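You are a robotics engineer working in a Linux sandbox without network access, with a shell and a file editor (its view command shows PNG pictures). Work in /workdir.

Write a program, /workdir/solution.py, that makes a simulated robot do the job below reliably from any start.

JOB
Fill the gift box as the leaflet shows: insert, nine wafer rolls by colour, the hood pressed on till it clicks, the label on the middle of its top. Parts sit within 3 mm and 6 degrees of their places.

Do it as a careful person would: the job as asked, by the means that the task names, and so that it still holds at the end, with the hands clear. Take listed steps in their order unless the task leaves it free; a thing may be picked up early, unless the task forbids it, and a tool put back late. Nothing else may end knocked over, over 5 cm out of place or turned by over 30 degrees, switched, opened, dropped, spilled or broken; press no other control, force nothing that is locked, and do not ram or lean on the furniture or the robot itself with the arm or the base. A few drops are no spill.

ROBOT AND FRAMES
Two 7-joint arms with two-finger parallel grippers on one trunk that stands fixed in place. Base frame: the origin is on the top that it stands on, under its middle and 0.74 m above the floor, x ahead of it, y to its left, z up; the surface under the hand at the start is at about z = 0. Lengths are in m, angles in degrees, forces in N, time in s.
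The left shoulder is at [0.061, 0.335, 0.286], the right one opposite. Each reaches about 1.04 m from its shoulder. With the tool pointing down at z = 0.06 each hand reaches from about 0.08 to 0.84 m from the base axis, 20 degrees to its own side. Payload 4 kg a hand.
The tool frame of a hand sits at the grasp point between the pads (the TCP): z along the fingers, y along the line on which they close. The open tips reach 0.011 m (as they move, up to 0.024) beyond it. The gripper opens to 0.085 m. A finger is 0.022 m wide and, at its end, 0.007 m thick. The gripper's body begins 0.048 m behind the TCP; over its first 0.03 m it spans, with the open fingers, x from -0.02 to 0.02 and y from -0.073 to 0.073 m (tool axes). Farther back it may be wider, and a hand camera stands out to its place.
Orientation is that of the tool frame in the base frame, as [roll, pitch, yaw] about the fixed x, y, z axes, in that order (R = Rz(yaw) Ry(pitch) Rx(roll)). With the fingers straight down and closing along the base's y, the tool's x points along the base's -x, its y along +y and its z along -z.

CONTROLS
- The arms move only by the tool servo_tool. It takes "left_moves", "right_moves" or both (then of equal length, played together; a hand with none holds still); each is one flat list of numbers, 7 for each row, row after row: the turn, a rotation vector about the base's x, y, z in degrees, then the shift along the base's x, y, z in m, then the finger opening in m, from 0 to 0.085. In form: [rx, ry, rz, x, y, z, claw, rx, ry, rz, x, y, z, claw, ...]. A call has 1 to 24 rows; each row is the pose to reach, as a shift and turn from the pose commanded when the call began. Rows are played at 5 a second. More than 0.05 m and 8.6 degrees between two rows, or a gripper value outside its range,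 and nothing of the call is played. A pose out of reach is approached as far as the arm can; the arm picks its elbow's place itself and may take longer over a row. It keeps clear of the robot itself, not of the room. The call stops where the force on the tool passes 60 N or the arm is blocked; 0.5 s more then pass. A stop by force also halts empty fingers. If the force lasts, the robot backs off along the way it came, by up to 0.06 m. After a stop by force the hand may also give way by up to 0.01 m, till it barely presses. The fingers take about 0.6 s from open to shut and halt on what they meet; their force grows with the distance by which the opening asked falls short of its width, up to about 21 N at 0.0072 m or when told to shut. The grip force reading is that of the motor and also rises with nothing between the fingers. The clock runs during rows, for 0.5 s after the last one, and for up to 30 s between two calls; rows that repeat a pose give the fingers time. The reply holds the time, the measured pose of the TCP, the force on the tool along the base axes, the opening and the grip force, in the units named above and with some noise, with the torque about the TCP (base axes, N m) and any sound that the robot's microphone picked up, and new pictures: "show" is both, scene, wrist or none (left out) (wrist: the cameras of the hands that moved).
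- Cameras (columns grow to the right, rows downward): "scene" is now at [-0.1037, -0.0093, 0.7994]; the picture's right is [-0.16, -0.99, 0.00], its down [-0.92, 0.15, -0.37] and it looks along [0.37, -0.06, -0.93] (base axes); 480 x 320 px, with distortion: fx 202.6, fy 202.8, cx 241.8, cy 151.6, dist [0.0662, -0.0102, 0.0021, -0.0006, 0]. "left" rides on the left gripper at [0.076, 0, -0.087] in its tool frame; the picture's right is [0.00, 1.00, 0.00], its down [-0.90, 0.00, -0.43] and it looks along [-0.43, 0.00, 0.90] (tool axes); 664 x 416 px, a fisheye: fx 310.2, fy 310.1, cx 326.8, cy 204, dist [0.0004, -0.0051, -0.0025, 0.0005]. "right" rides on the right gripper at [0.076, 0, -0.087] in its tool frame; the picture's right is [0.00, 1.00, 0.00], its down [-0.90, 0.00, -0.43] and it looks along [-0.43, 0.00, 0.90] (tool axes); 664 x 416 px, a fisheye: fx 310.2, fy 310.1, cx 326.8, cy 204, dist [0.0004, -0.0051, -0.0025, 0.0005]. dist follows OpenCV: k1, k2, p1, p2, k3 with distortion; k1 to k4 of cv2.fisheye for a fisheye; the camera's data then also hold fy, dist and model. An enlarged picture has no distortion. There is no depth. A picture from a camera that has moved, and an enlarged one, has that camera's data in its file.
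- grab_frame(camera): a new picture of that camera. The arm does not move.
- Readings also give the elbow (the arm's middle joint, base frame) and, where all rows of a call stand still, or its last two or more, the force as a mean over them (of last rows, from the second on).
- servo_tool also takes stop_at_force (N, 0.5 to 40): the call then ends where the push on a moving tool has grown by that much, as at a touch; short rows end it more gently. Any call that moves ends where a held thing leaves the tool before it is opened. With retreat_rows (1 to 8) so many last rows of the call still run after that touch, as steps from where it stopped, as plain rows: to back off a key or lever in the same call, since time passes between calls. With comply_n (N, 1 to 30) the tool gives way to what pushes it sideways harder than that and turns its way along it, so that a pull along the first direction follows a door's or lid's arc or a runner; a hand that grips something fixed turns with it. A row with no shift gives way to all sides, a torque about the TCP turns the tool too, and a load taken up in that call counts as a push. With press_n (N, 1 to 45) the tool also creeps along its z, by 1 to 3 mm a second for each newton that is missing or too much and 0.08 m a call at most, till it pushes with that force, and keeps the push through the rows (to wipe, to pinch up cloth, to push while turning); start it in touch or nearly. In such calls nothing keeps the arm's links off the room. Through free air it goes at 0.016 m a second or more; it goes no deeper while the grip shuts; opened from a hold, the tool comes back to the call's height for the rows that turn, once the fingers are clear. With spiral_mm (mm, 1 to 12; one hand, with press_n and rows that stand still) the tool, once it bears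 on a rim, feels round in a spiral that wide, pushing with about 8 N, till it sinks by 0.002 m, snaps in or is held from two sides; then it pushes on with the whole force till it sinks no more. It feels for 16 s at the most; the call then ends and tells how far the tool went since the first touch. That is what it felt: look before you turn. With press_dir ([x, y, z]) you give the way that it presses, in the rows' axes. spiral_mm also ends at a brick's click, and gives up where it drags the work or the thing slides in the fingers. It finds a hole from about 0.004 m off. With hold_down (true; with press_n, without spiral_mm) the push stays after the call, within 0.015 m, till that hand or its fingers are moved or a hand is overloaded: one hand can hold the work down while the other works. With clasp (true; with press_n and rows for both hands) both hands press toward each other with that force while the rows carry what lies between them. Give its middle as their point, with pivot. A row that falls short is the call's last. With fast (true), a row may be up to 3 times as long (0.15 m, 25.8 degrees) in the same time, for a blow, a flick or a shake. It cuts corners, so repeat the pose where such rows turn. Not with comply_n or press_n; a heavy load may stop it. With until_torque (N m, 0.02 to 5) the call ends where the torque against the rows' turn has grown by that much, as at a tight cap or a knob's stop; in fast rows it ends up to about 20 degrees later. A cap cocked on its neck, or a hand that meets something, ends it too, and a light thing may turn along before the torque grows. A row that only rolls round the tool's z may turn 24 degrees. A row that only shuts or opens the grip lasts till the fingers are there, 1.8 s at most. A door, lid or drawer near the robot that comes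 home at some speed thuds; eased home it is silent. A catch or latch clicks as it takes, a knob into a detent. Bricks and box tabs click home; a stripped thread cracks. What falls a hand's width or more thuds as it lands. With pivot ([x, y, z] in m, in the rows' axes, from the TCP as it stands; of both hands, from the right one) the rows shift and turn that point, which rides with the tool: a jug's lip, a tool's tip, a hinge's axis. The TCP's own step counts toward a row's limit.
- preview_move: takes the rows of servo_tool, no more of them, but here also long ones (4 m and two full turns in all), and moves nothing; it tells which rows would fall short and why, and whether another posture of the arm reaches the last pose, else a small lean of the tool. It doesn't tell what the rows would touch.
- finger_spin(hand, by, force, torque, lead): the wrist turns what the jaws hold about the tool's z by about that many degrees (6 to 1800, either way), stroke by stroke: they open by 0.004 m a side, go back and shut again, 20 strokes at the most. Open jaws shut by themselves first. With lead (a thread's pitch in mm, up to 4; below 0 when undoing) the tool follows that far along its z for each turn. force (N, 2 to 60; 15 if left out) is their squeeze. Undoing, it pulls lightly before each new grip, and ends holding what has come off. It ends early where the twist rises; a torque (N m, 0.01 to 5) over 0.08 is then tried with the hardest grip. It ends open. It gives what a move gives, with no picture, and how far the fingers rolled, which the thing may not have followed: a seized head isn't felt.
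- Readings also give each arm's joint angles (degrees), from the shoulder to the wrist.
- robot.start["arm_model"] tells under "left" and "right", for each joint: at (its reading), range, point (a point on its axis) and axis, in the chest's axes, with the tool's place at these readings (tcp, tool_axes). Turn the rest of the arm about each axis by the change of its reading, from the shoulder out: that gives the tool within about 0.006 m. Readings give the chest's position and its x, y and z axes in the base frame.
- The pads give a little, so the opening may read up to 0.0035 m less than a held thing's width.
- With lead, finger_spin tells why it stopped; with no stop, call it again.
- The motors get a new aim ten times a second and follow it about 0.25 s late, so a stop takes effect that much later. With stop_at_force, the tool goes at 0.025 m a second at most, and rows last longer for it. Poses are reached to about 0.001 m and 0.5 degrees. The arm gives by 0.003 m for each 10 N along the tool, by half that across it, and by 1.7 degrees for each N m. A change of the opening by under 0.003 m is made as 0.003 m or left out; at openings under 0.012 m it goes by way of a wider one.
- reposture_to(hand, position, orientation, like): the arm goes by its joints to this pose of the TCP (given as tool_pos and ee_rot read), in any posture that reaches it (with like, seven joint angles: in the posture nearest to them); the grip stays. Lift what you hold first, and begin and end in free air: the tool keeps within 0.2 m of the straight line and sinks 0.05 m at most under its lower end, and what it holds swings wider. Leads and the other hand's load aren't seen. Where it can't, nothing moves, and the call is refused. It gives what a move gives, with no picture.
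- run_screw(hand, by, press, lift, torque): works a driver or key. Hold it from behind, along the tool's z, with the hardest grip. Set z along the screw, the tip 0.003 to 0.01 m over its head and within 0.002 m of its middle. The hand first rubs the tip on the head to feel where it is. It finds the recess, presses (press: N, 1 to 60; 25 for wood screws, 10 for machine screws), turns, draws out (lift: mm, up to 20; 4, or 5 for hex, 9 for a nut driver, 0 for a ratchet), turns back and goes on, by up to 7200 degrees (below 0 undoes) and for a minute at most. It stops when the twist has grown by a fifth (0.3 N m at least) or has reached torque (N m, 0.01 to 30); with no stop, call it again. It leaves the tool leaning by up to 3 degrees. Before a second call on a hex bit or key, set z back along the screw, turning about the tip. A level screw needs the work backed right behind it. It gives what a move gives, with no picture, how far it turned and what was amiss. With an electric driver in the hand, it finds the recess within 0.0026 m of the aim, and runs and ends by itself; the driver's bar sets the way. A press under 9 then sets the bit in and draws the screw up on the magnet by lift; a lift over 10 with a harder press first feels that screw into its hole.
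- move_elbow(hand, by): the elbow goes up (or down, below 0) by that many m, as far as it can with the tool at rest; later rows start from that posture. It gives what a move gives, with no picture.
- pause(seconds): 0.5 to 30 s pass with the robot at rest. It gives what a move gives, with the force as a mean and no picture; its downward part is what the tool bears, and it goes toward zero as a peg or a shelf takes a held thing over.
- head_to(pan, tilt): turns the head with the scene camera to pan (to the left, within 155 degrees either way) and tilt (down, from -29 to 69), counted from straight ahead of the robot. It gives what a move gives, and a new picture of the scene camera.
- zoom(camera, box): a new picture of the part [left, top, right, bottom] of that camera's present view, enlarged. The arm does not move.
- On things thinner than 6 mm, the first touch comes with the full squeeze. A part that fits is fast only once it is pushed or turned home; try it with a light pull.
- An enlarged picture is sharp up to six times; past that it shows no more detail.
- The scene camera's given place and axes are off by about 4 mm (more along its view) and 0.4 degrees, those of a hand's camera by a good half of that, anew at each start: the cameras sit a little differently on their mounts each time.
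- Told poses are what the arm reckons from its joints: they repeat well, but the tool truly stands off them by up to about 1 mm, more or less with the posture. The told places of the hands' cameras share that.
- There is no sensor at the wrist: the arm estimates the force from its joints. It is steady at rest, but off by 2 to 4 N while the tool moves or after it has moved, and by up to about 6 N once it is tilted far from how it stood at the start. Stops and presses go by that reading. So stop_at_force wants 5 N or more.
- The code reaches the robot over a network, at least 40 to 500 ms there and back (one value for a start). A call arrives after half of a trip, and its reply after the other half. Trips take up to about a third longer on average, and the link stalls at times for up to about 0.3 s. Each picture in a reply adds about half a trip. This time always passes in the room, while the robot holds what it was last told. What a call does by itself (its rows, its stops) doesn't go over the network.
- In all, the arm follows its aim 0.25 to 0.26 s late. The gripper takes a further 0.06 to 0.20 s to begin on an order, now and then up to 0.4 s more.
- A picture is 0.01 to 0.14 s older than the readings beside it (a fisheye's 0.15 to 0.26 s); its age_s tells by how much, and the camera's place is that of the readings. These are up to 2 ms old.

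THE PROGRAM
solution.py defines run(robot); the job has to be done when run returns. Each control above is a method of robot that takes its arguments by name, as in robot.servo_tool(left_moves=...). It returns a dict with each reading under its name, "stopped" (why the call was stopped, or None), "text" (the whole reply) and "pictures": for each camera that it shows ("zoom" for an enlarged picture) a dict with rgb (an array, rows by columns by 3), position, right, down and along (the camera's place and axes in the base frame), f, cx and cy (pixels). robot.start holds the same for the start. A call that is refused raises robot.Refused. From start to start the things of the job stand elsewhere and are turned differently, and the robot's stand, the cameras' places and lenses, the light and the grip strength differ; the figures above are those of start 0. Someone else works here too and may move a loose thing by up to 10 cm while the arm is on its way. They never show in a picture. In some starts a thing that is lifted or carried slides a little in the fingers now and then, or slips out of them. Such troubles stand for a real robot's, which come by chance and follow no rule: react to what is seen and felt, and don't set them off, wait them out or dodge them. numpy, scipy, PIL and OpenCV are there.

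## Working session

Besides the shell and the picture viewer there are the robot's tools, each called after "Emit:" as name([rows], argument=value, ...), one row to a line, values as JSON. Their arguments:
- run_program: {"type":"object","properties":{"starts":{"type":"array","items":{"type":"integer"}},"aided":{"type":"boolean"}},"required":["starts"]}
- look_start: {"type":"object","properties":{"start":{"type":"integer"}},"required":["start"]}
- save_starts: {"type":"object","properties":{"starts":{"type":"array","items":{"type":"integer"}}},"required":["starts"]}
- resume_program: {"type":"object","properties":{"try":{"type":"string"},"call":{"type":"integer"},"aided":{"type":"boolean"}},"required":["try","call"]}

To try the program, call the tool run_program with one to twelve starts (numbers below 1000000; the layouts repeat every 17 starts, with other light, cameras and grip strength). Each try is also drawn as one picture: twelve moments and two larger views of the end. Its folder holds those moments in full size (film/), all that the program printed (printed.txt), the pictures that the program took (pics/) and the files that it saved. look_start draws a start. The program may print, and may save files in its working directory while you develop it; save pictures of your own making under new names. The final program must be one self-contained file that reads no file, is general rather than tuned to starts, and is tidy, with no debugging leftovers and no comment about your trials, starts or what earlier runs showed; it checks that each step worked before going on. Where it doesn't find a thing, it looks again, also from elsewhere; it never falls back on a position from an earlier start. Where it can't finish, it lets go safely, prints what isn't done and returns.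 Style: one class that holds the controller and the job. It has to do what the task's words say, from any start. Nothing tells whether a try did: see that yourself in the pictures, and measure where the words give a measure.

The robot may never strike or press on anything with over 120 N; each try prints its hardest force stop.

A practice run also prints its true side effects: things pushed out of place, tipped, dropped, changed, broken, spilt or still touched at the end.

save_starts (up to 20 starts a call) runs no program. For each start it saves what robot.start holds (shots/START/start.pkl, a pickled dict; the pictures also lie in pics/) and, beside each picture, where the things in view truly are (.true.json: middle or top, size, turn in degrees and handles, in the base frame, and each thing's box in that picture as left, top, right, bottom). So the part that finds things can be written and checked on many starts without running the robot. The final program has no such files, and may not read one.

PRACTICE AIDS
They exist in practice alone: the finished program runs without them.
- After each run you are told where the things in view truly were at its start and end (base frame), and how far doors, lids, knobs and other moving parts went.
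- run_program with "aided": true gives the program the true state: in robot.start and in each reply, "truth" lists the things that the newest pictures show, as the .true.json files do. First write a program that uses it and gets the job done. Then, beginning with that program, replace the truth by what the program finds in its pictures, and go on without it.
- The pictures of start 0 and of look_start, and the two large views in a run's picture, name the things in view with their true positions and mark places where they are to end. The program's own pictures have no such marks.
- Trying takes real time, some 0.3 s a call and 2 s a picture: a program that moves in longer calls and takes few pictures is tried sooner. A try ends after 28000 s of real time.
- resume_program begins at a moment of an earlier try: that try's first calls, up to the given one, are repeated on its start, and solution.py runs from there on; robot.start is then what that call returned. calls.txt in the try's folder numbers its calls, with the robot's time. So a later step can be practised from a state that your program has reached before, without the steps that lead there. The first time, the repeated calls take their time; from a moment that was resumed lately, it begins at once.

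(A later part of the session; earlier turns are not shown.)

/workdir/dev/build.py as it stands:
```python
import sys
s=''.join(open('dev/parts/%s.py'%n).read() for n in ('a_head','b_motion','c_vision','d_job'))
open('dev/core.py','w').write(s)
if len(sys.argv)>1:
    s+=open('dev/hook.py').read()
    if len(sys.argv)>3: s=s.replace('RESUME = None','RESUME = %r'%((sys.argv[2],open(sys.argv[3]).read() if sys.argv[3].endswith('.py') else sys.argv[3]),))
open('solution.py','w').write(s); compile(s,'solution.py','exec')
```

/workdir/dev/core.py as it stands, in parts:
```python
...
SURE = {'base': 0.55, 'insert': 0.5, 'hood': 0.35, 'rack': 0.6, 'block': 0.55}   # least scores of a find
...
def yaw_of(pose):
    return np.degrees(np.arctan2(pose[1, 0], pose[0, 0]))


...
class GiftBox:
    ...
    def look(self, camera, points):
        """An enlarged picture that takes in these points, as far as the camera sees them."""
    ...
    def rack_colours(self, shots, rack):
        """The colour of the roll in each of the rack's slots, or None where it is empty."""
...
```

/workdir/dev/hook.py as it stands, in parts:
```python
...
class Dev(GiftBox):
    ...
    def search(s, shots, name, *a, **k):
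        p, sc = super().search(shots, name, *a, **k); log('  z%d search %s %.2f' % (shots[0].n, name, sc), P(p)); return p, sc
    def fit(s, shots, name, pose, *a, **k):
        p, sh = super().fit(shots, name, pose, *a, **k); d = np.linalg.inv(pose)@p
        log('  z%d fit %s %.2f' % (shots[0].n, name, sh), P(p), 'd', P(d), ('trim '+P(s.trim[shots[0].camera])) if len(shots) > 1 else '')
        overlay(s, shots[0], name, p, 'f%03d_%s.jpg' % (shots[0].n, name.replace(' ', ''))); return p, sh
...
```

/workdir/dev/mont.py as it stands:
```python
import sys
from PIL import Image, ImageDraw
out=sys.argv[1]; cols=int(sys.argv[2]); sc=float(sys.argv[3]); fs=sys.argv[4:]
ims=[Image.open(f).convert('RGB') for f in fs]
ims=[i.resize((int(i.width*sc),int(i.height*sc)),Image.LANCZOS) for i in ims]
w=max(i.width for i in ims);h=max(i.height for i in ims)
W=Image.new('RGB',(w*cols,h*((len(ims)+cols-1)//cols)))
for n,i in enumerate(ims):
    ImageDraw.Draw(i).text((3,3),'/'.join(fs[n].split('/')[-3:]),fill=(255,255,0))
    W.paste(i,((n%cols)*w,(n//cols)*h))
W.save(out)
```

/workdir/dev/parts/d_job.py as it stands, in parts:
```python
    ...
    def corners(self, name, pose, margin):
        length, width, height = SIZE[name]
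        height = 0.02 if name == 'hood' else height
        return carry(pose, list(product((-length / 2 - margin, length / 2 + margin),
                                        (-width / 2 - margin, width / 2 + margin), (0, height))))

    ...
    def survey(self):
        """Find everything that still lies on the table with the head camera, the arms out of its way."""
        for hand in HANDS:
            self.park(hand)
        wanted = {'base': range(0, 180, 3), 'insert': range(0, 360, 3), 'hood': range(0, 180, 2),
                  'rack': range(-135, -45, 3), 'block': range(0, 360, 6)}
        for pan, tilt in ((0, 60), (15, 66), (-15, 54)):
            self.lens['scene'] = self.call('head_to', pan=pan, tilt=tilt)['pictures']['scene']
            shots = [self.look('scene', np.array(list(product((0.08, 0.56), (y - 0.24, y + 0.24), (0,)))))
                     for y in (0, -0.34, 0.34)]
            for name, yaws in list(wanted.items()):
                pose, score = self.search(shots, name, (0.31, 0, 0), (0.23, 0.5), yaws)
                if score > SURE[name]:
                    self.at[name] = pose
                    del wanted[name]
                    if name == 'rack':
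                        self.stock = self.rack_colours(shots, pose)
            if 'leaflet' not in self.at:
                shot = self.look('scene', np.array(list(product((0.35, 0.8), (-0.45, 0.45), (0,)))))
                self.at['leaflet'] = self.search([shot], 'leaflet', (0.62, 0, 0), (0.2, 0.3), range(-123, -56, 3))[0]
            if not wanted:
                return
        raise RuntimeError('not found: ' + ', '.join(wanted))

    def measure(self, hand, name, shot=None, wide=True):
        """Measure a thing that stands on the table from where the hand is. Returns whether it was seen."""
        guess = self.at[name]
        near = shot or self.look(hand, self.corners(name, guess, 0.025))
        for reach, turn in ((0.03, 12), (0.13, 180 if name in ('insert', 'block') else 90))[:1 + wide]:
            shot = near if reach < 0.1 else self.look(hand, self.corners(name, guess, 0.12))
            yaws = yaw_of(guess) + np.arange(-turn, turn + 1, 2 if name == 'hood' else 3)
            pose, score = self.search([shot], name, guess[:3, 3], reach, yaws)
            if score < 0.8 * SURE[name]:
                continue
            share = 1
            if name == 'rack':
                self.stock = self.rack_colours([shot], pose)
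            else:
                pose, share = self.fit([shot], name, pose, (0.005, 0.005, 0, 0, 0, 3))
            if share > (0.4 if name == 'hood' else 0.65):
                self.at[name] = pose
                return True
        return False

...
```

View /tmp/m.png

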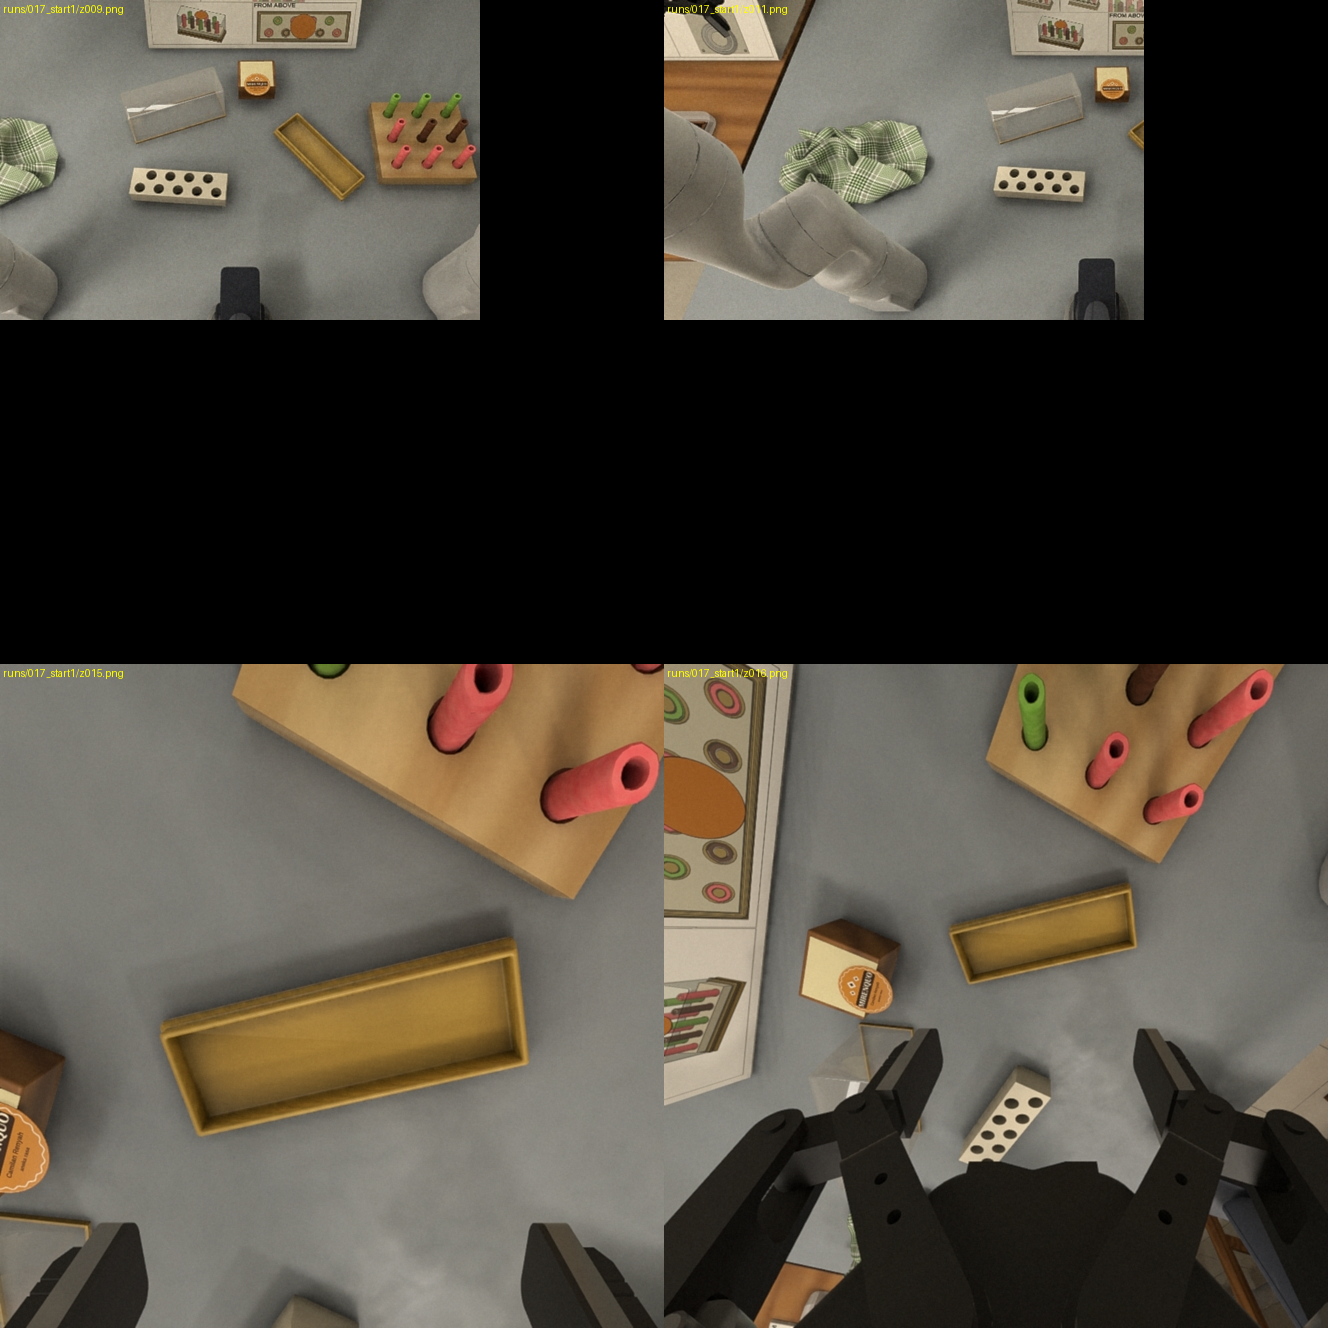

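```bash
cd /workdir && python - <<'E'
p='dev/parts/d_job.py'; s=open(p).read()
s=s.replace("""                pose, score = self.search(shots, name, (0.31, 0, 0), (0.23, 0.5), yaws)
                if score > SURE[name]:
                    self.at[name] = pose
                    del wanted[name]
                    if name == 'rack':
                        self.stock = self.rack_colours(shots, pose)
""","""                pose = self.search(shots, name, (0.31, 0, 0), (0.23, 0.5), yaws)[0]
                close = self.look('scene', self.corners(name, pose, 0.04))
                pose, score = self.search([close], name, pose[:3, 3], 0.01, yaw_of(pose) + np.arange(-4, 5))
                if score > SURE[name]:
                    self.at[name] = pose
                    del wanted[name]
                    if name == 'rack':
                        self.stock = self.rack_colours([close], pose)
""")
s=s.replace("""            else:
                pose, share = self.fit([shot], name, pose, (0.005, 0.005, 0, 0, 0, 3))
""","""            elif hand in self.calibrated:
                pose, share = self.fit([shot], name, pose, (0.005, 0.005, 0, 0, 0, 3))
""")
open(p,'w').write(s)
E
python dev/build.py dev
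```

```text
(no output)
```

Emit:
run_program(starts=[1], aided=true)

```text
start 1: the program ran to its end; ended at 493 s after 271 calls; force stops 0; side effects: none; picture: runs/018_start1/film.png
truly, at the start (base frame, m): gift box base middle [0.293, -0.139, 0.01], turned 40.0 degrees; holed insert middle [0.23, 0.103, 0.015], turned -94.0 degrees; pink wafer roll middle [0.265, -0.268, 0.048], turned -90.0 degrees; pink wafer roll middle [0.265, -0.32, 0.048], turned -90.0 degrees; pink wafer roll middle [0.265, -0.372, 0.048], turned -90.0 degrees; pink wafer roll middle [0.315, -0.268, 0.048], turned -90.0 degrees; chocolate wafer roll middle [0.315, -0.32, 0.048], turned -90.0 degrees; chocolate wafer roll middle [0.315, -0.372, 0.048], turned -90.0 degrees; green wafer roll middle [0.365, -0.268, 0.048], turned -90.0 degrees; green wafer roll middle [0.365, -0.32, 0.048], turned -90.0 degrees; green wafer roll middle [0.365, -0.372, 0.048], turned -90.0 degrees; gift label middle [0.42, -0.031, 0.046], turned -89.0 degrees; clear hood middle [0.376, 0.118, 0.043], turned -70.0 degrees; label block middle [0.446, -0.031, 0.023], turned -89.0 degrees; leaflet middle [0.632, -0.025, 0.133], turned -90.0 degrees; roll rack middle [0.315, -0.32, 0.015], turned -90.0 degrees
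truly, at the end (base frame, m): gift box base middle [0.293, -0.14, 0.01], turned 40.0 degrees; holed insert middle [0.293, -0.141, 0.019], turned -140.0 degrees; pink wafer roll middle [0.288, -0.16, 0.047], turned -155.0 degrees; pink wafer roll middle [0.334, -0.09, 0.047], turned 25.0 degrees; pink wafer roll middle [0.237, -0.173, 0.047], turned 40.0 degrees; pink wafer roll middle [0.312, -0.14, 0.047], turned -65.0 degrees; chocolate wafer roll middle [0.261, -0.153, 0.047], turned -50.0 degrees; chocolate wafer roll middle [0.31, -0.111, 0.047], turned -35.0 degrees; green wafer roll middle [0.336, -0.119, 0.047], turned -65.0 degrees; green wafer roll middle [0.285, -0.132, 0.047], turned -50.0 degrees; green wafer roll middle [0.262, -0.181, 0.047], turned -60.0 degrees; gift label middle [0.42, -0.031, 0.046], turned -89.0 degrees; clear hood middle [0.293, -0.14, 0.053], turned -140.0 degrees; label block middle [0.446, -0.031, 0.023], turned -89.0 degrees; roll rack middle [0.315, -0.32, 0.015], turned -90.0 degrees; leaflet middle [0.632, -0.025, 0.133], turned -90.0 degrees
a, **k)
             ~~~~~~~~~~~~~~~~~~~~~~^^^^^^^^^^^^
  File "solution.py", line 1019, in place_hood
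    self.glide(hand, raised(top, 0.05), step=0.02)
    ~~~~~~~~~~^^^^^^^^^^^^^^^^^^^^^^^^^^^^^^^^^^^^
  File "solution.py", line 335, in glide
    raise RuntimeError(f'the {hand} hand did not get through: {stopped or "out of reach"}')
RuntimeError: the left hand did not get through: out of reach
```

```bash
cd /workdir && L=runs/018_start1/log.txt; awk '/> calibrate/{f=1} /> place_rolls/{f=0} f' $L | cut -c1-200 | grep -v '^       err' | head -70
```

```text
> calibrate #17 ['left']
  #18 32s rep l [293.3, -136.3, 189.7] [-179.9, 0.1, -63.2] F [1.6, 1.0, -0.6] g 85.3 0.0 [62, 34, -1, 80, 0, 65, 0]  
  #19 34s ser l [293.5, -136.1, 189.9] [-180.0, 0.1, -63.7] F [1.2, 1.1, 0.3] g 85.3 0.0   
  z20 search base 0.89 [295.0 -138.0 0.0|0.0 0.0 39.0]
  #21 41s rep l [294.8, -137.9, 139.8] [180.0, 0.0, 56.5] F [0.4, -0.1, 1.1] g 85.3 0.1 [64, 37, 2, 84, -1, 57, -118]  
  #22 42s ser l [294.9, -137.9, 140.0] [179.9, 0.0, 56.5] F [0.5, -0.1, 1.1] g 85.3 0.0   
  z23 search base 0.89 [290.5 -138.0 0.0|0.0 0.0 39.0]
  #24 55s rep l [290.4, -137.9, 139.7] [-179.9, 0.0, 176.2] F [1.4, 0.5, 1.4] g 85.3 0.1 [62, 37, -2, 85, 1, 57, 118]  
  #25 56s ser l [290.4, -137.8, 139.6] [-179.9, 0.0, 176.2] F [1.6, 0.5, 1.3] g 85.3 0.1   
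  z26 search base 0.91 [295.0 -139.5 0.0|0.0 0.0 39.0]
  z20 fit base 0.93 [293.4 -138.9 0.0|0.0 0.0 40.3] d [-1.8 0.3 0.0|0.0 0.0 1.3] trim [2.8 -0.2 -7.9|-0.1 -0.1 -0.1]
> calibrate #26 ['right']
  #27 63s rep l [270.1, 510.2, 360.2] [179.9, 0.0, 39.9] F [2.2, -1.7, -0.3] g 85.3 0.0 [-40, -4, 0, 101, 0, 83, 1]  
  #28 64s ser l [270.2, 510.1, 360.0] [179.9, 0.0, 39.9] F [2.1, -1.5, -0.3] g 85.3 0.1   
  #29 67s rep r [293.2, -138.3, 189.4] [179.9, 0.1, 39.5] F [-0.3, 0.7, 0.4] g 85.3 0.1 [36, 8, -3, 121, 0, 49, 0]  
  #30 68s ser r [293.5, -138.5, 189.6] [180.0, 0.1, 39.4] F [-0.2, 0.6, 0.4] g 85.3 0.1   
  z31 search base 0.96 [291.9 -141.9 0.0|0.0 0.0 40.3]
  #32 76s rep r [291.7, -142.0, 139.9] [-180.0, 0.0, 158.9] F [0.6, 0.3, 0.6] g 85.3 0.1 [36, 14, -2, 127, 1, 38, 119]  
  #33 77s ser r [291.8, -141.9, 140.0] [-180.0, 0.0, 159.4] F [0.5, -0.1, 0.1] g 85.3 0.1   
  z34 search base 0.91 [291.9 -138.9 0.0|0.0 0.0 40.3]
  #35 90s rep r [291.7, -138.9, 139.7] [-179.8, 0.1, -80.4] F [0.2, -0.1, 0.9] g 85.3 0.1 [39, 14, 0, 127, 0, 38, -119]  
  #36 91s ser r [291.8, -138.9, 139.7] [179.7, 0.1, -80.4] F [0.8, -0.1, 0.5] g 85.3 0.0   
  z37 search base 0.88 [293.4 -140.4 0.0|0.0 0.0 40.3]
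  z31 fit base 0.89 [291.9 -140.5 0.0|0.0 0.0 40.1] d [0.9 1.1 0.0|0.0 0.0 -0.2] trim [-1.1 -1.0 -2.7|-0.3 0.1 -0.0]
> place_insert #37 []
> fetch_part #37 ['insert']
> plan_part #37 ['insert']
< plan_part ['right', '[0.0 0.0 39.8|180.0 0.0 180.0]', 180]
  #38 99s rep r [231.7, 105.5, 136.9] [-179.9, 0.0, 85.8] F [0.2, -0.2, -0.3] g 85.3 0.0 [67, 32, 0, 96, 0, 51, 17]  
  #39 100s ser r [231.7, 105.4, 136.7] [-179.9, 0.0, 86.2] F [0.3, -0.3, -0.3] g 85.3 0.0   
  z40 search insert 0.75 [229.0 102.0 0.0|0.0 0.0 -94.0]
  z40 fit insert 1.00 [229.2 101.7 0.0|0.0 0.0 -94.0] d [0.3 0.2 0.0|0.0 0.0 0.0] 
  #41 102s ser r [229.0, 101.7, 89.3] [-179.9, 0.0, 86.3] F [1.0, 0.1, 1.2] g 85.3 0.1   
  z42 search insert 0.78 [229.2 101.7 0.0|0.0 0.0 -94.0]
  z42 fit insert 1.00 [229.0 101.4 0.0|0.0 0.0 -94.0] d [0.3 -0.1 0.0|0.0 0.0 -0.0] 
  #43 104s ser r [228.9, 100.8, 79.7] [179.5, 0.0, 85.7] F [2.2, 0.4, 1.2] g 61.2 0.0   
  #44 106s ser r [228.8, 101.2, 39.9] [-179.9, 0.1, 86.3] F [0.5, 0.0, 0.6] g 61.2 0.0 {'stop_at_force': 10}  
  #45 108s ser r [228.8, 101.3, 40.0] [-179.9, 0.0, 86.3] F [0.5, -0.1, 0.7] g 46.8 6.0   
  #46 110s ser r [228.9, 101.6, 59.9] [180.0, 0.0, 86.3] F [0.9, 0.2, 0.4] g 46.8 6.2   
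> aim_part #46 ['right', 'insert', 180]
  #47 111s ser r [228.6, 101.4, 165.2] [-179.9, 0.0, 86.3] F [0.9, -1.2, -0.3] g 46.8 6.2   
  #48 114s rep r [227.3, -64.0, 164.9] [-180.0, 0.1, 40.2] F [-0.1, 1.2, -0.3] g 46.8 6.0 [58, 12, 1, 122, 0, 45, -16]  
  #49 115s ser r [227.3, -63.5, 165.6] [-179.8, -0.1, 40.7] F [0.3, 0.9, 0.3] g 46.8 6.1   
  z50 fit insert 0.98 [227.3 -63.6 125.0|0.1 -0.3 -139.3] d [0.2 -0.1 -0.6|0.2 -0.4 0.2] 
  z50 search base 0.85 [291.9 -140.5 0.0|0.0 0.0 40.1]
  z50 fit base 1.00 [292.4 -140.5 0.0|0.0 0.0 40.3] d [0.4 -0.3 0.0|0.0 0.0 0.2] 
  #51 118s ser r [291.8, -140.4, 67.2] [-179.8, -0.1, 40.2] F [-0.5, -1.2, -0.2] g 46.8 5.9   
  #52 120s ser r [291.7, -140.5, 65.2] [-179.4, -0.4, 40.2] F [0.6, -0.6, 0.1] g 46.8 6.2   
  #53 124s ser r [292.2, -140.8, 44.4] [-179.8, -0.7, 40.2] F [0.5, -0.7, 0.3] g 46.8 6.1 {'stop_at_force': 7}  
  #54 126s ser r [292.2, -140.7, 44.5] [-179.8, -0.7, 40.6] F [0.8, -0.5, -0.4] g 59.8 0.1   
  #55 128s ser r [292.0, -141.1, 135.0] [-179.7, -0.7, 40.6] F [0.9, 0.3, -1.1] g 59.8 0.1   
  #56 130s ser r [292.0, -141.1, 135.0] [-179.7, -0.7, 40.6] F [0.8, 0.2, -1.0] g 85.3 0.0   
  z57 fit insert 1.00 [292.3 -140.4 4.4|0.2 -0.1 -139.3] d [0.0 -0.1 1.4|0.2 -0.1 0.4] 
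  z57 fit base 0.87 [292.1 -140.5 0.0|0.0 0.0 40.2] d [-0.3 0.2 0.0|0.0 0.0 -0.1] 
```

```bash
cd /workdir && L=runs/018_start1/log.txt; grep 'z0*1[0-9] search\|z9 search' $L | head -12; awk '/> place_rolls/{f=1} f' $L | cut -c1-190 | head -60;
```

```text
  z9 search base 0.80 [295.0 -138.0 0.0|0.0 0.0 39.0]
  z12 search base 0.82 [293.5 -136.5 0.0|0.0 0.0 39.0]
  z9 search insert 0.78 [233.5 105.0 0.0|0.0 0.0 -93.0]
  z13 search insert 0.78 [232.0 105.0 0.0|0.0 0.0 -94.0]
  z9 search hood 0.38 [380.5 121.5 0.0|0.0 0.0 110.0]
  z14 search hood 0.69 [382.0 121.5 0.0|0.0 0.0 109.0]
  z9 search rack 0.78 [316.0 -321.0 0.0|0.0 0.0 -90.0]
  z15 search rack 0.80 [316.0 -321.0 0.0|0.0 0.0 -90.0]
  z9 search block 0.90 [449.5 -30.0 0.0|0.0 0.0 -90.0]
  z16 search block 0.86 [449.5 -30.0 0.0|0.0 0.0 -88.0]
  z17 search leaflet 0.56 [640.0 -25.0 0.0|0.0 0.0 -90.0]
> place_rolls #57 []
  #58 133s rep r [315.4, -321.2, 189.6] [-179.9, -0.2, 1.9] F [0.5, -0.9, 0.8] g 85.3 0.0 [9, 2, 8, 129, 0, 48, 1]  
  #59 134s ser r [315.7, -321.1, 190.0] [-179.9, 0.3, 2.0] F [0.8, -0.6, 0.6] g 85.3 0.1   
       err [-0.3 -0.1 0.0|0.1 0.3 0.0]
  z60 search rack 0.90 [310.0 -321.0 0.0|0.0 0.0 -90.0]
> place_roll #60 ['pink']
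> plan_roll #60 ['pink']
< plan_roll ['right', 0, 195, '[-2.6 0.0 10.6|180.0 8.0 180.0]', 5, -90]
  #61 136s ser r [315.7, -321.0, 189.9] [-179.9, 0.3, 2.0] F [0.9, -0.7, 0.6] g 29.5 0.1   
  #62 137s rep r [262.4, -268.1, 149.2] [179.9, 8.2, 15.0] F [2.1, 0.2, 0.0] g 29.9 0.0 [17, 8, 0, 133, 0, 46, -1]  
  #63 138s ser r [262.4, -268.4, 140.8] [179.9, 7.8, 14.9] F [1.4, -1.1, 0.3] g 29.9 0.1   
       err [-0.1 -0.1 0.2|-0.0 -0.2 -0.1]
  z64 search pink 0.56 [265.5 -268.0 90.0|0.0 0.0 0.0]
  z64 fit roll top 0.95 [264.3 -268.6 90.0|0.0 0.0 0.0] d [-1.2 -0.6 0.0|0.0 0.0 0.0] 
  #65 140s ser r [266.5, -268.2, 102.8] [179.9, 7.8, 14.9] F [0.1, 1.6, -2.1] g 29.9 0.1   
       err [-0.4 -0.3 0.2|-0.0 -0.2 -0.1]
  #66 141s ser r [267.2, -267.9, 100.6] [-180.0, 8.3, 15.4] F [0.6, 1.3, -1.7] g 29.9 0.1   
       err [0.3 0.0 0.0|-0.1 0.3 0.4]
  #67 143s ser r [267.2, -268.0, 100.6] [-179.5, 8.1, 15.5] F [1.0, 1.6, -1.7] g 13.7 3.4   
  #68 145s ser r [267.3, -268.3, 136.0] [-179.5, 8.1, 15.5] F [1.6, -0.3, -0.7] g 13.7 3.2   
       err [0.1 -0.3 0.4|0.0 0.0 -0.0]
> sink_roll #68 ['right', 5, -90]
  #69 146s ser r [267.0, -268.7, 222.3] [-179.4, 8.0, 15.5] F [-0.1, -0.5, 0.7] g 13.7 3.1   
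       err [-0.3 -0.4 0.9|0.1 -0.1 -0.0]
  #70 151s rep r [289.2, -161.7, 221.1] [-179.5, 7.6, -48.5] F [0.3, -0.7, 1.0] g 13.7 3.5 [23, 4, -4, 120, -8, 57, -71]  
  #71 152s ser r [289.4, -162.0, 200.5] [-179.6, 8.3, -49.0] F [-0.1, -0.4, -0.2] g 13.7 3.3   
       err [-0.1 -0.3 0.5|0.3 0.3 -0.2]
  #72 154s ser r [289.5, -161.6, 145.1] [-179.4, 8.0, -48.9] F [0.7, -1.3, 0.4] g 13.7 3.4   
       err [-0.0 0.1 0.1|0.2 -0.0 -0.1]
  z73 fit roll 0.98 [287.8 -159.8 133.5|-0.0 -0.7 130.6] d [-0.5 0.2 -1.0|0.1 -0.8 -0.0] 
  z73 fit insert 1.00 [292.8 -140.6 4.2|0.2 -0.1 -139.3] d [-0.3 0.4 -0.1|-0.0 0.0 -0.1] 
  #74 155s ser r [291.8, -163.0, 136.1] [-179.6, 6.9, -48.9] F [0.3, -1.1, 1.1] g 13.7 3.7   
       err [0.3 0.1 0.1|-0.2 -0.0 -0.0]
  z75 fit roll 0.95 [290.1 -161.7 124.8|0.1 1.3 130.6] d [-0.2 0.3 0.4|-0.1 0.9 -0.0] 
  z75 fit insert 1.00 [292.6 -140.9 4.4|0.2 -0.1 -139.4] d [0.3 0.1 0.2|-0.0 0.0 -0.0] 
  #76 158s ser r [290.0, -161.6, 125.8] [-179.3, 8.0, -48.8] F [0.1, 0.4, 0.0] g 13.7 3.1 {'stop_at_force': 6}  
       err [0.2 -0.3 0.1|0.2 -0.2 0.0]
  #77 161s ser r [289.9, -161.3, 105.7] [-179.9, 7.9, -48.9] F [0.9, 1.0, -0.5] g 13.7 2.9 {'stop_at_force': 6}  
       err [0.1 -0.0 -0.0|-0.3 0.2 0.0]
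  #78 162s ser r [289.9, -161.3, 105.7] [-179.9, 7.9, -48.9] F [0.9, 1.1, -0.6] g 21.6 0.1   
  #79 164s ser r [290.1, -161.2, 150.9] [-179.8, 8.0, -48.9] F [0.9, 1.4, -1.6] g 21.6 0.0   
       err [0.2 0.1 0.2|0.1 -0.0 -0.0]
  z80 search pink 0.69 [289.6 -162.6 91.4|0.0 0.0 0.0]
  z80 fit roll top 0.87 [289.2 -161.9 91.4|0.0 0.0 0.0] d [-0.4 0.7 0.0|0.0 0.0 0.0] 
> place_roll #80 ['pink']
> plan_roll #80 ['pink']
< plan_roll ['right', 1, 105, '[0.0 0.0 10.0|180.0 0.0 180.0]', 3, -90]
  #81 166s ser r [290.0, -161.3, 150.7] [-179.9, 8.0, -48.9] F [1.0, 1.3, -1.5] g 30.2 0.0   
  #82 167s rep r [309.7, -269.4, 149.0] [-179.9, 0.1, -75.2] F [0.5, 0.6, -0.4] g 30.2 0.0 [15, 7, 2, 133, 0, 39, -87]  
  #83 169s ser r [309.8, -269.1, 140.2] [-180.0, 0.1, -74.6] F [-0.2, 0.3, -0.3] g 30.2 0.0   
       err [-0.2 -0.1 0.2|0.1 0.0 0.4]
  z84 search pink 0.72 [314.5 -270.0 90.0|0.0 0.0 0.0]
  z84 fit roll top 0.82 [314.1 -269.2 90.0|0.0 0.0 0.0] d [-0.4 0.8 0.0|0.0 0.0 0.0] 
  #85 171s ser r [313.5, -269.0, 102.0] [-180.0, 0.0, -75.1] F [-0.8, 1.1, 0.5] g 30.2 0.0   
       err [-0.6 0.2 0.0|0.0 0.0 -0.1]
  #86 172s ser r [314.1, -268.9, 99.5] [-180.0, 0.0, -75.1] F [-0.7, 1.3, 0.1] g 30.2 0.0   
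       err [0.0 0.3 -0.5|0.0 0.0 -0.1]
  #87 174s ser r [314.1, -268.9, 99.7] [179.9, -0.5, -75.1] F [-0.8, 0.6, 0.4] g 13.7 3.5   
  #88 176s ser r [314.1, -268.9, 135.4] [180.0, -0.4, -75.1] F [1.0, -0.5, -0.2] g 13.7 3.7   
       err [0.0 -0.0 0.7|0.1 -0.1 0.0]
```

```bash
cd /workdir && L=runs/018_start1/log.txt; awk '/> place_hood/{f=1} /Traceback/{f=0} f' $L | cut -c1-330 | grep -v '^       err'
```

```text
> place_hood #240 []
> fetch_part #240 ['hood']
> plan_part #240 ['hood']
< plan_part ['left', '[0.0 0.0 77.0|180.0 0.0 -0.0]', 0]
  #241 434s rep r [319.7, -339.9, 400.0] [179.8, -0.2, -0.2] F [1.0, 0.5, -0.8] g 21.2 0.0 [-2, -7, 0, 96, 0, 91, 2]  
  #242 435s ser r [319.9, -339.8, 399.9] [-179.7, 0.3, 0.3] F [1.2, 0.5, 0.1] g 21.2 0.1   
  #243 443s rep l [381.5, 121.8, 136.9] [-179.9, 0.1, 109.0] F [0.8, 0.5, 0.5] g 85.3 0.1 [34, 23, 2, 113, -1, 43, -140]  
  #244 444s ser l [381.8, 121.9, 137.1] [-179.9, 0.1, 109.1] F [0.8, 0.5, 0.6] g 85.3 0.0   
  z245 search hood 0.60 [376.0 117.0 0.0|0.0 0.0 109.0]
  z245 fit hood 0.71 [376.5 117.9 0.0|0.0 0.0 109.8] d [0.7 -0.8 0.0|0.0 0.0 0.8] 
  #246 445s ser l [376.0, 117.6, 122.1] [179.9, -0.3, 109.6] F [-0.6, 1.2, 1.1] g 85.3 0.1   
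  z247 search hood 0.70 [376.5 117.9 0.0|0.0 0.0 109.8]
  z247 fit hood 0.71 [376.6 118.0 0.0|0.0 0.0 109.7] d [0.0 -0.1 0.0|0.0 0.0 -0.0] 
  #248 447s ser l [376.4, 117.8, 117.2] [-179.9, 0.2, 109.6] F [0.7, 1.5, 1.1] g 74.5 0.0   
  #249 449s ser l [376.5, 117.9, 76.7] [179.9, -0.3, 110.1] F [0.7, -0.1, 1.3] g 74.5 0.0 {'stop_at_force': 10}  
  #250 456s ser l [376.5, 117.9, 76.8] [179.9, -0.3, 110.1] F [0.8, 0.2, 1.8] g 60.1 4.5   
  #251 457s ser l [376.3, 117.7, 96.6] [179.9, -0.3, 110.1] F [1.2, -2.0, -0.9] g 60.1 5.1   
> aim_part #251 ['left', 'hood', 0]
  #252 459s ser l [376.4, 117.5, 202.2] [179.8, -0.2, 110.1] F [0.8, 0.2, -2.3] g 60.1 5.1   
  #253 461s rep l [227.6, -64.5, 201.7] [179.8, -0.3, 40.1] F [1.5, 0.4, -0.6] g 60.1 4.2 [66, 22, 0, 99, 0, 58, -107]  
  #254 463s ser l [228.0, -64.2, 201.8] [179.8, -0.2, 40.2] F [1.5, 0.5, -0.7] g 60.1 4.8   
  z255 fit hood 0.95 [227.8 -64.3 123.6|-0.1 0.8 39.9] d [-0.1 0.3 -1.4|0.0 0.7 0.1] 
  z255 fit insert 0.71 [293.0 -139.1 4.4|0.2 -0.1 -139.6] d [-1.8 -1.2 0.1|-0.0 0.0 0.1] 
  #256 465s ser l [292.2, -139.9, 202.4] [-179.9, -1.0, 40.2] F [0.5, 0.1, -0.9] g 60.1 5.1   
  #257 468s ser l [291.8, -139.7, 122.7] [-179.9, -1.0, 40.2] F [-0.4, 0.0, 1.3] g 60.1 5.1   
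  #259 470s ser l [291.8, -139.7, 101.9] [179.4, -1.0, 40.2] F [0.4, 1.7, 1.6] g 60.1 5.5   
  #260 473s ser l [292.0, -139.9, 88.7] [-179.8, -0.9, 40.2] F [0.6, 0.0, 2.4] g 60.1 5.6 {'stop_at_force': 7}  
  #261 475s ser l [291.9, -139.9, 88.7] [-179.8, -1.0, 40.2] F [0.4, 0.1, 2.2] g 74.9 0.0   
  #262 477s ser l [291.8, -139.7, 138.7] [-179.8, -1.0, 40.2] F [2.0, 1.1, -1.0] g 74.9 0.0   
  #264 479s ser l [291.8, -139.6, 138.4] [-179.8, -1.0, 40.2] F [2.0, 0.9, -1.0] g 0.0 15.3   
  #265 481s ser l [293.2, -139.1, 130.1] [-179.9, -0.2, 40.2] F [0.7, -0.6, 1.5] g 0.0 15.8   
  #266 483s ser l [292.6, -139.5, 121.3] [179.8, 0.1, 40.2] F [2.5, 0.6, 2.1] g 0.0 11.4 {'stop_at_force': 5} STOP stopped in row 8 (left hand): the force on the tool changed by as much as was asked; the commanded pose now lies on the row's line, as far along as the tool got ["stopped in row 8 (left hand): the force on the tool 
  #267 485s ser l [292.9, -140.1, 120.7] [179.6, 0.1, 40.2] F [1.8, 2.5, 9.8] g 0.0 10.7 {'press_n': 10}  
  #268 487s ser l [293.1, -140.8, 119.4] [179.3, 0.1, 40.2] F [-0.1, 5.9, 20.9] g 0.0 10.9 {'press_n': 20}  ['heard: snap']
  #269 490s ser l [293.8, -141.8, 119.3] [179.1, 0.2, 40.2] F [-1.3, 7.4, 30.6] g 0.0 11.3 {'press_n': 30}  
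  #270 492s ser l [294.5, -143.1, 119.2] [178.8, 0.2, 40.2] F [-1.7, 8.8, 39.9] g 0.0 11.2 {'press_n': 40}  
  #271 493s ser l [291.1, -135.5, 146.3] [-179.3, 0.0, 40.2] F [-0.4, -0.8, -0.9] g 0.0 15.3   
! place_hood: the left hand did not get through: out of reach
```

View /workdir/runs/018_start1/film.png

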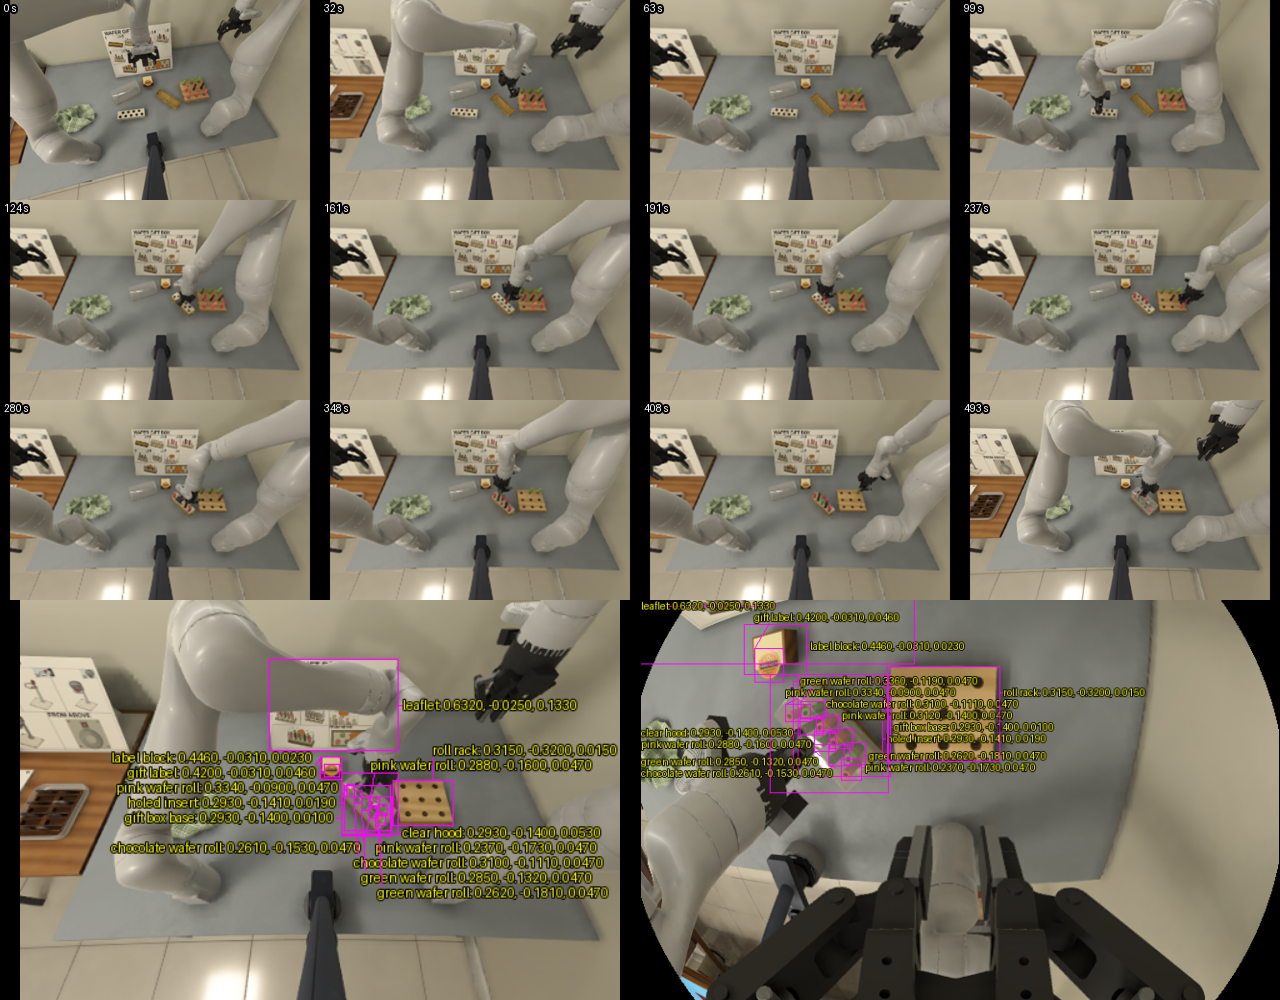

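```bash
cd /workdir && R=runs/018_start1; grep -n 'fit roll \|fit insert\|STOP\|roll top' $R/log.txt | cut -d: -f2- | cut -c1-130 | sed -n 8,70p; ls $R | grep '^f2[0-9][0-9]'
```

```text
  z75 fit roll 0.95 [290.1 -161.7 124.8|0.1 1.3 130.6] d [-0.2 0.3 0.4|-0.1 0.9 -0.0] 
  z75 fit insert 1.00 [292.6 -140.9 4.4|0.2 -0.1 -139.4] d [0.3 0.1 0.2|-0.0 0.0 -0.0] 
  z80 fit roll top 0.87 [289.2 -161.9 91.4|0.0 0.0 0.0] d [-0.4 0.7 0.0|0.0 0.0 0.0] 
  z84 fit roll top 0.82 [314.1 -269.2 90.0|0.0 0.0 0.0] d [-0.4 0.8 0.0|0.0 0.0 0.0] 
  z93 fit roll 0.61 [312.0 -138.6 134.6|0.3 -0.1 130.7] d [0.1 -0.2 0.3|0.0 -0.5 -0.0] 
  z93 fit insert 1.00 [292.1 -140.5 4.4|0.2 -0.1 -139.3] d [0.1 -0.6 -0.0|0.0 0.0 0.0] 
  z95 fit roll 0.66 [312.9 -140.2 123.5|0.1 0.2 130.3] d [-0.0 -0.0 -0.4|-0.0 0.1 -0.0] 
  z95 fit insert 0.99 [292.5 -140.8 4.5|0.2 -0.1 -139.2] d [-0.1 0.4 0.1|0.0 0.0 0.1] 
  z100 fit roll top 0.79 [313.0 -141.2 91.5|0.0 0.0 0.0] d [-0.8 0.5 0.0|0.0 0.0 0.0] 
  z104 fit roll top 0.97 [263.8 -320.5 90.0|0.0 0.0 0.0] d [-1.2 -0.5 0.0|0.0 0.0 0.0] 
  z113 fit roll 0.97 [331.1 -90.3 132.2|0.1 -1.2 -49.3] d [-0.5 -1.6 -2.2|0.1 -1.0 -0.0] 
  z113 fit insert 1.00 [292.1 -140.3 4.3|0.2 -0.1 -139.3] d [0.1 -0.6 -0.2|0.0 0.0 -0.0] 
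  z115 fit roll 0.99 [330.9 -87.0 124.3|-0.2 -0.5 -49.2] d [-0.3 -0.1 0.2|0.0 -0.2 -0.0] 
  z115 fit insert 1.00 [292.0 -140.3 4.1|0.2 -0.1 -139.3] d [0.1 -0.1 -0.2|-0.0 0.0 0.0] 
  z120 fit roll top 0.89 [331.2 -87.8 91.0|0.0 0.0 0.0] d [1.0 -1.3 0.0|0.0 0.0 0.0] 
  z124 fit roll top 0.92 [264.0 -372.5 90.0|0.0 0.0 0.0] d [-1.0 -0.0 0.0|0.0 0.0 0.0] 
  z133 fit roll 0.92 [233.9 -174.0 133.0|-0.1 -1.0 -49.3] d [0.4 -2.0 -1.1|0.1 -0.6 -0.0] 
  z133 fit insert 1.00 [291.7 -140.6 4.3|0.2 -0.1 -139.3] d [0.4 0.0 0.2|0.0 0.0 0.0] 
  z135 fit roll 0.97 [233.6 -171.1 124.4|-0.1 0.9 -49.3] d [0.4 0.2 -0.3|-0.2 0.9 -0.0] 
  z135 fit insert 1.00 [291.7 -140.2 4.4|0.2 -0.1 -139.2] d [-0.3 -0.2 0.1|0.0 0.0 0.0] 
  z140 fit roll top 1.00 [235.3 -172.1 91.4|0.0 0.0 0.0] d [0.8 -1.1 0.0|0.0 0.0 0.0] 
  z144 fit roll top 0.95 [313.6 -320.8 90.0|0.0 0.0 0.0] d [0.1 -1.3 0.0|0.0 0.0 0.0] 
  z153 fit roll 0.65 [259.0 -152.2 133.4|0.6 -0.4 -49.5] d [0.1 -0.7 -0.9|0.7 -0.2 -0.0] 
  z153 fit insert 1.00 [292.0 -140.4 4.4|0.2 -0.1 -139.3] d [-0.1 0.3 0.1|0.0 0.0 -0.1] 
  z155 fit roll 0.68 [258.3 -150.5 123.8|0.1 0.7 -49.5] d [0.2 -0.0 -0.4|0.2 1.2 0.0] 
  z155 fit insert 1.00 [292.0 -140.5 4.3|0.2 -0.1 -139.3] d [0.1 0.1 -0.1|0.0 0.0 0.0] 
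  z160 fit roll top 0.92 [258.8 -152.4 91.3|0.0 0.0 0.0] d [0.3 -0.6 0.0|0.0 0.0 0.0] 
  z164 fit roll top 0.97 [313.9 -372.5 90.0|0.0 0.0 0.0] d [-0.1 -1.0 0.0|0.0 0.0 0.0] 
  z173 fit roll 0.56 [307.8 -111.0 132.5|0.2 -0.8 -49.4] d [0.1 -0.9 -1.8|0.2 -0.6 -0.0] 
  z173 fit insert 1.00 [292.4 -140.5 4.3|0.2 -0.1 -139.5] d [-0.3 0.3 -0.0|0.0 0.0 -0.2] 
  z175 fit roll 0.64 [307.2 -108.7 124.4|-0.2 0.5 -49.4] d [-0.0 -0.3 0.0|0.2 0.8 0.0] 
  z175 fit insert 1.00 [292.5 -140.7 4.2|0.2 -0.1 -139.5] d [0.1 0.3 -0.1|-0.0 0.0 0.0] 
  z180 fit roll top 0.92 [308.2 -109.9 91.1|0.0 0.0 0.0] d [0.6 -0.6 0.0|0.0 0.0 0.0] 
  z184 fit roll top 0.82 [364.1 -269.6 90.0|0.0 0.0 0.0] d [-0.4 0.9 0.0|0.0 0.0 0.0] 
  z193 fit roll 0.72 [336.7 -117.7 134.5|-0.2 -0.4 130.1] d [0.3 -0.0 0.5|-0.3 -0.6 0.0] 
  z193 fit insert 0.98 [292.6 -140.3 4.6|0.2 -0.1 -139.8] d [-0.4 -0.2 0.3|0.0 0.0 -0.3] 
  z195 fit roll 0.71 [338.2 -120.0 124.2|-0.1 0.9 130.1] d [-0.0 0.3 -0.4|0.0 0.6 0.0] 
  z195 fit insert 1.00 [292.6 -141.0 4.6|0.2 -0.1 -139.5] d [0.5 0.5 0.0|0.0 0.0 0.4] 
  z200 fit roll top 0.79 [336.5 -119.9 91.6|0.0 0.0 0.0] d [-0.7 0.2 0.0|0.0 0.0 0.0] 
  z204 fit roll top 0.97 [363.5 -320.6 90.0|0.0 0.0 0.0] d [0.0 -1.1 0.0|0.0 0.0 0.0] 
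  z213 fit roll 0.66 [283.9 -132.1 133.3|0.9 -0.6 -49.5] d [0.1 -1.1 -1.1|0.9 -0.3 -0.0] 
  z213 fit insert 1.00 [292.3 -140.7 4.1|0.2 -0.1 -139.5] d [0.1 -0.4 -0.5|0.0 0.0 -0.0] 
  z215 fit roll 0.74 [283.0 -129.9 123.7|0.1 0.8 -49.5] d [-0.0 0.1 0.2|0.2 1.0 0.0] 
  z215 fit insert 1.00 [292.4 -140.7 4.0|0.2 -0.1 -139.5] d [-0.1 0.0 -0.0|-0.0 0.0 -0.0] 
  z220 fit roll top 0.95 [283.3 -131.2 91.0|0.0 0.0 0.0] d [0.7 -1.1 0.0|0.0 0.0 0.0] 
  z224 fit roll top 0.74 [363.8 -373.2 90.0|0.0 0.0 0.0] d [-0.2 0.8 0.0|0.0 0.0 0.0] 
  z233 fit roll 0.69 [263.2 -180.1 133.7|0.1 -0.6 130.5] d [0.2 -0.2 -0.2|-0.1 -0.6 0.0] 
  z233 fit insert 0.99 [292.6 -141.1 4.3|0.2 -0.1 -139.7] d [0.1 0.4 0.3|-0.0 0.0 -0.2] 
  z235 fit roll 0.66 [264.6 -182.1 125.1|-0.1 1.6 130.5] d [0.0 0.3 0.5|0.0 1.5 0.0] 
  z235 fit insert 0.99 [292.4 -141.2 4.3|0.2 -0.1 -139.7] d [0.2 0.0 0.0|-0.0 0.0 -0.0] 
  z240 fit roll top 0.79 [262.7 -182.0 91.4|0.0 0.0 0.0] d [-0.7 0.2 0.0|0.0 0.0 0.0] 
  z255 fit insert 0.71 [293.0 -139.1 4.4|0.2 -0.1 -139.6] d [-1.8 -1.2 0.1|-0.0 0.0 0.1] 
  #266 483s ser l [292.6, -139.5, 121.3] [179.8, 0.1, 40.2] F [2.5, 0.6, 2.1] g 0.0 11.4 {'stop_at_force': 5} STOP stopped in row 
f200_rolltop.jpg
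f204_rolltop.jpg
f213_insert.jpg
f213_roll.jpg
f215_insert.jpg
f215_roll.jpg
f220_rolltop.jpg
f224_rolltop.jpg
f233_insert.jpg
f233_roll.jpg
f235_insert.jpg
f235_roll.jpg
f240_rolltop.jpg
f245_hood.jpg
f247_hood.jpg
f255_hood.jpg
f255_insert.jpg
```

```bash
cd /workdir && R=runs/018_start1; python dev/mont.py /tmp/m.png 3 0.55 $R/f095_roll.jpg $R/f175_roll.jpg $R/f235_roll.jpg $R/f247_hood.jpg $R/f255_hood.jpg $R/f255_insert.jpg; python dev/mont.py /tmp/m2.png 2 1 $R/z258.png $R/z263.png
```

```text
(no output)
```

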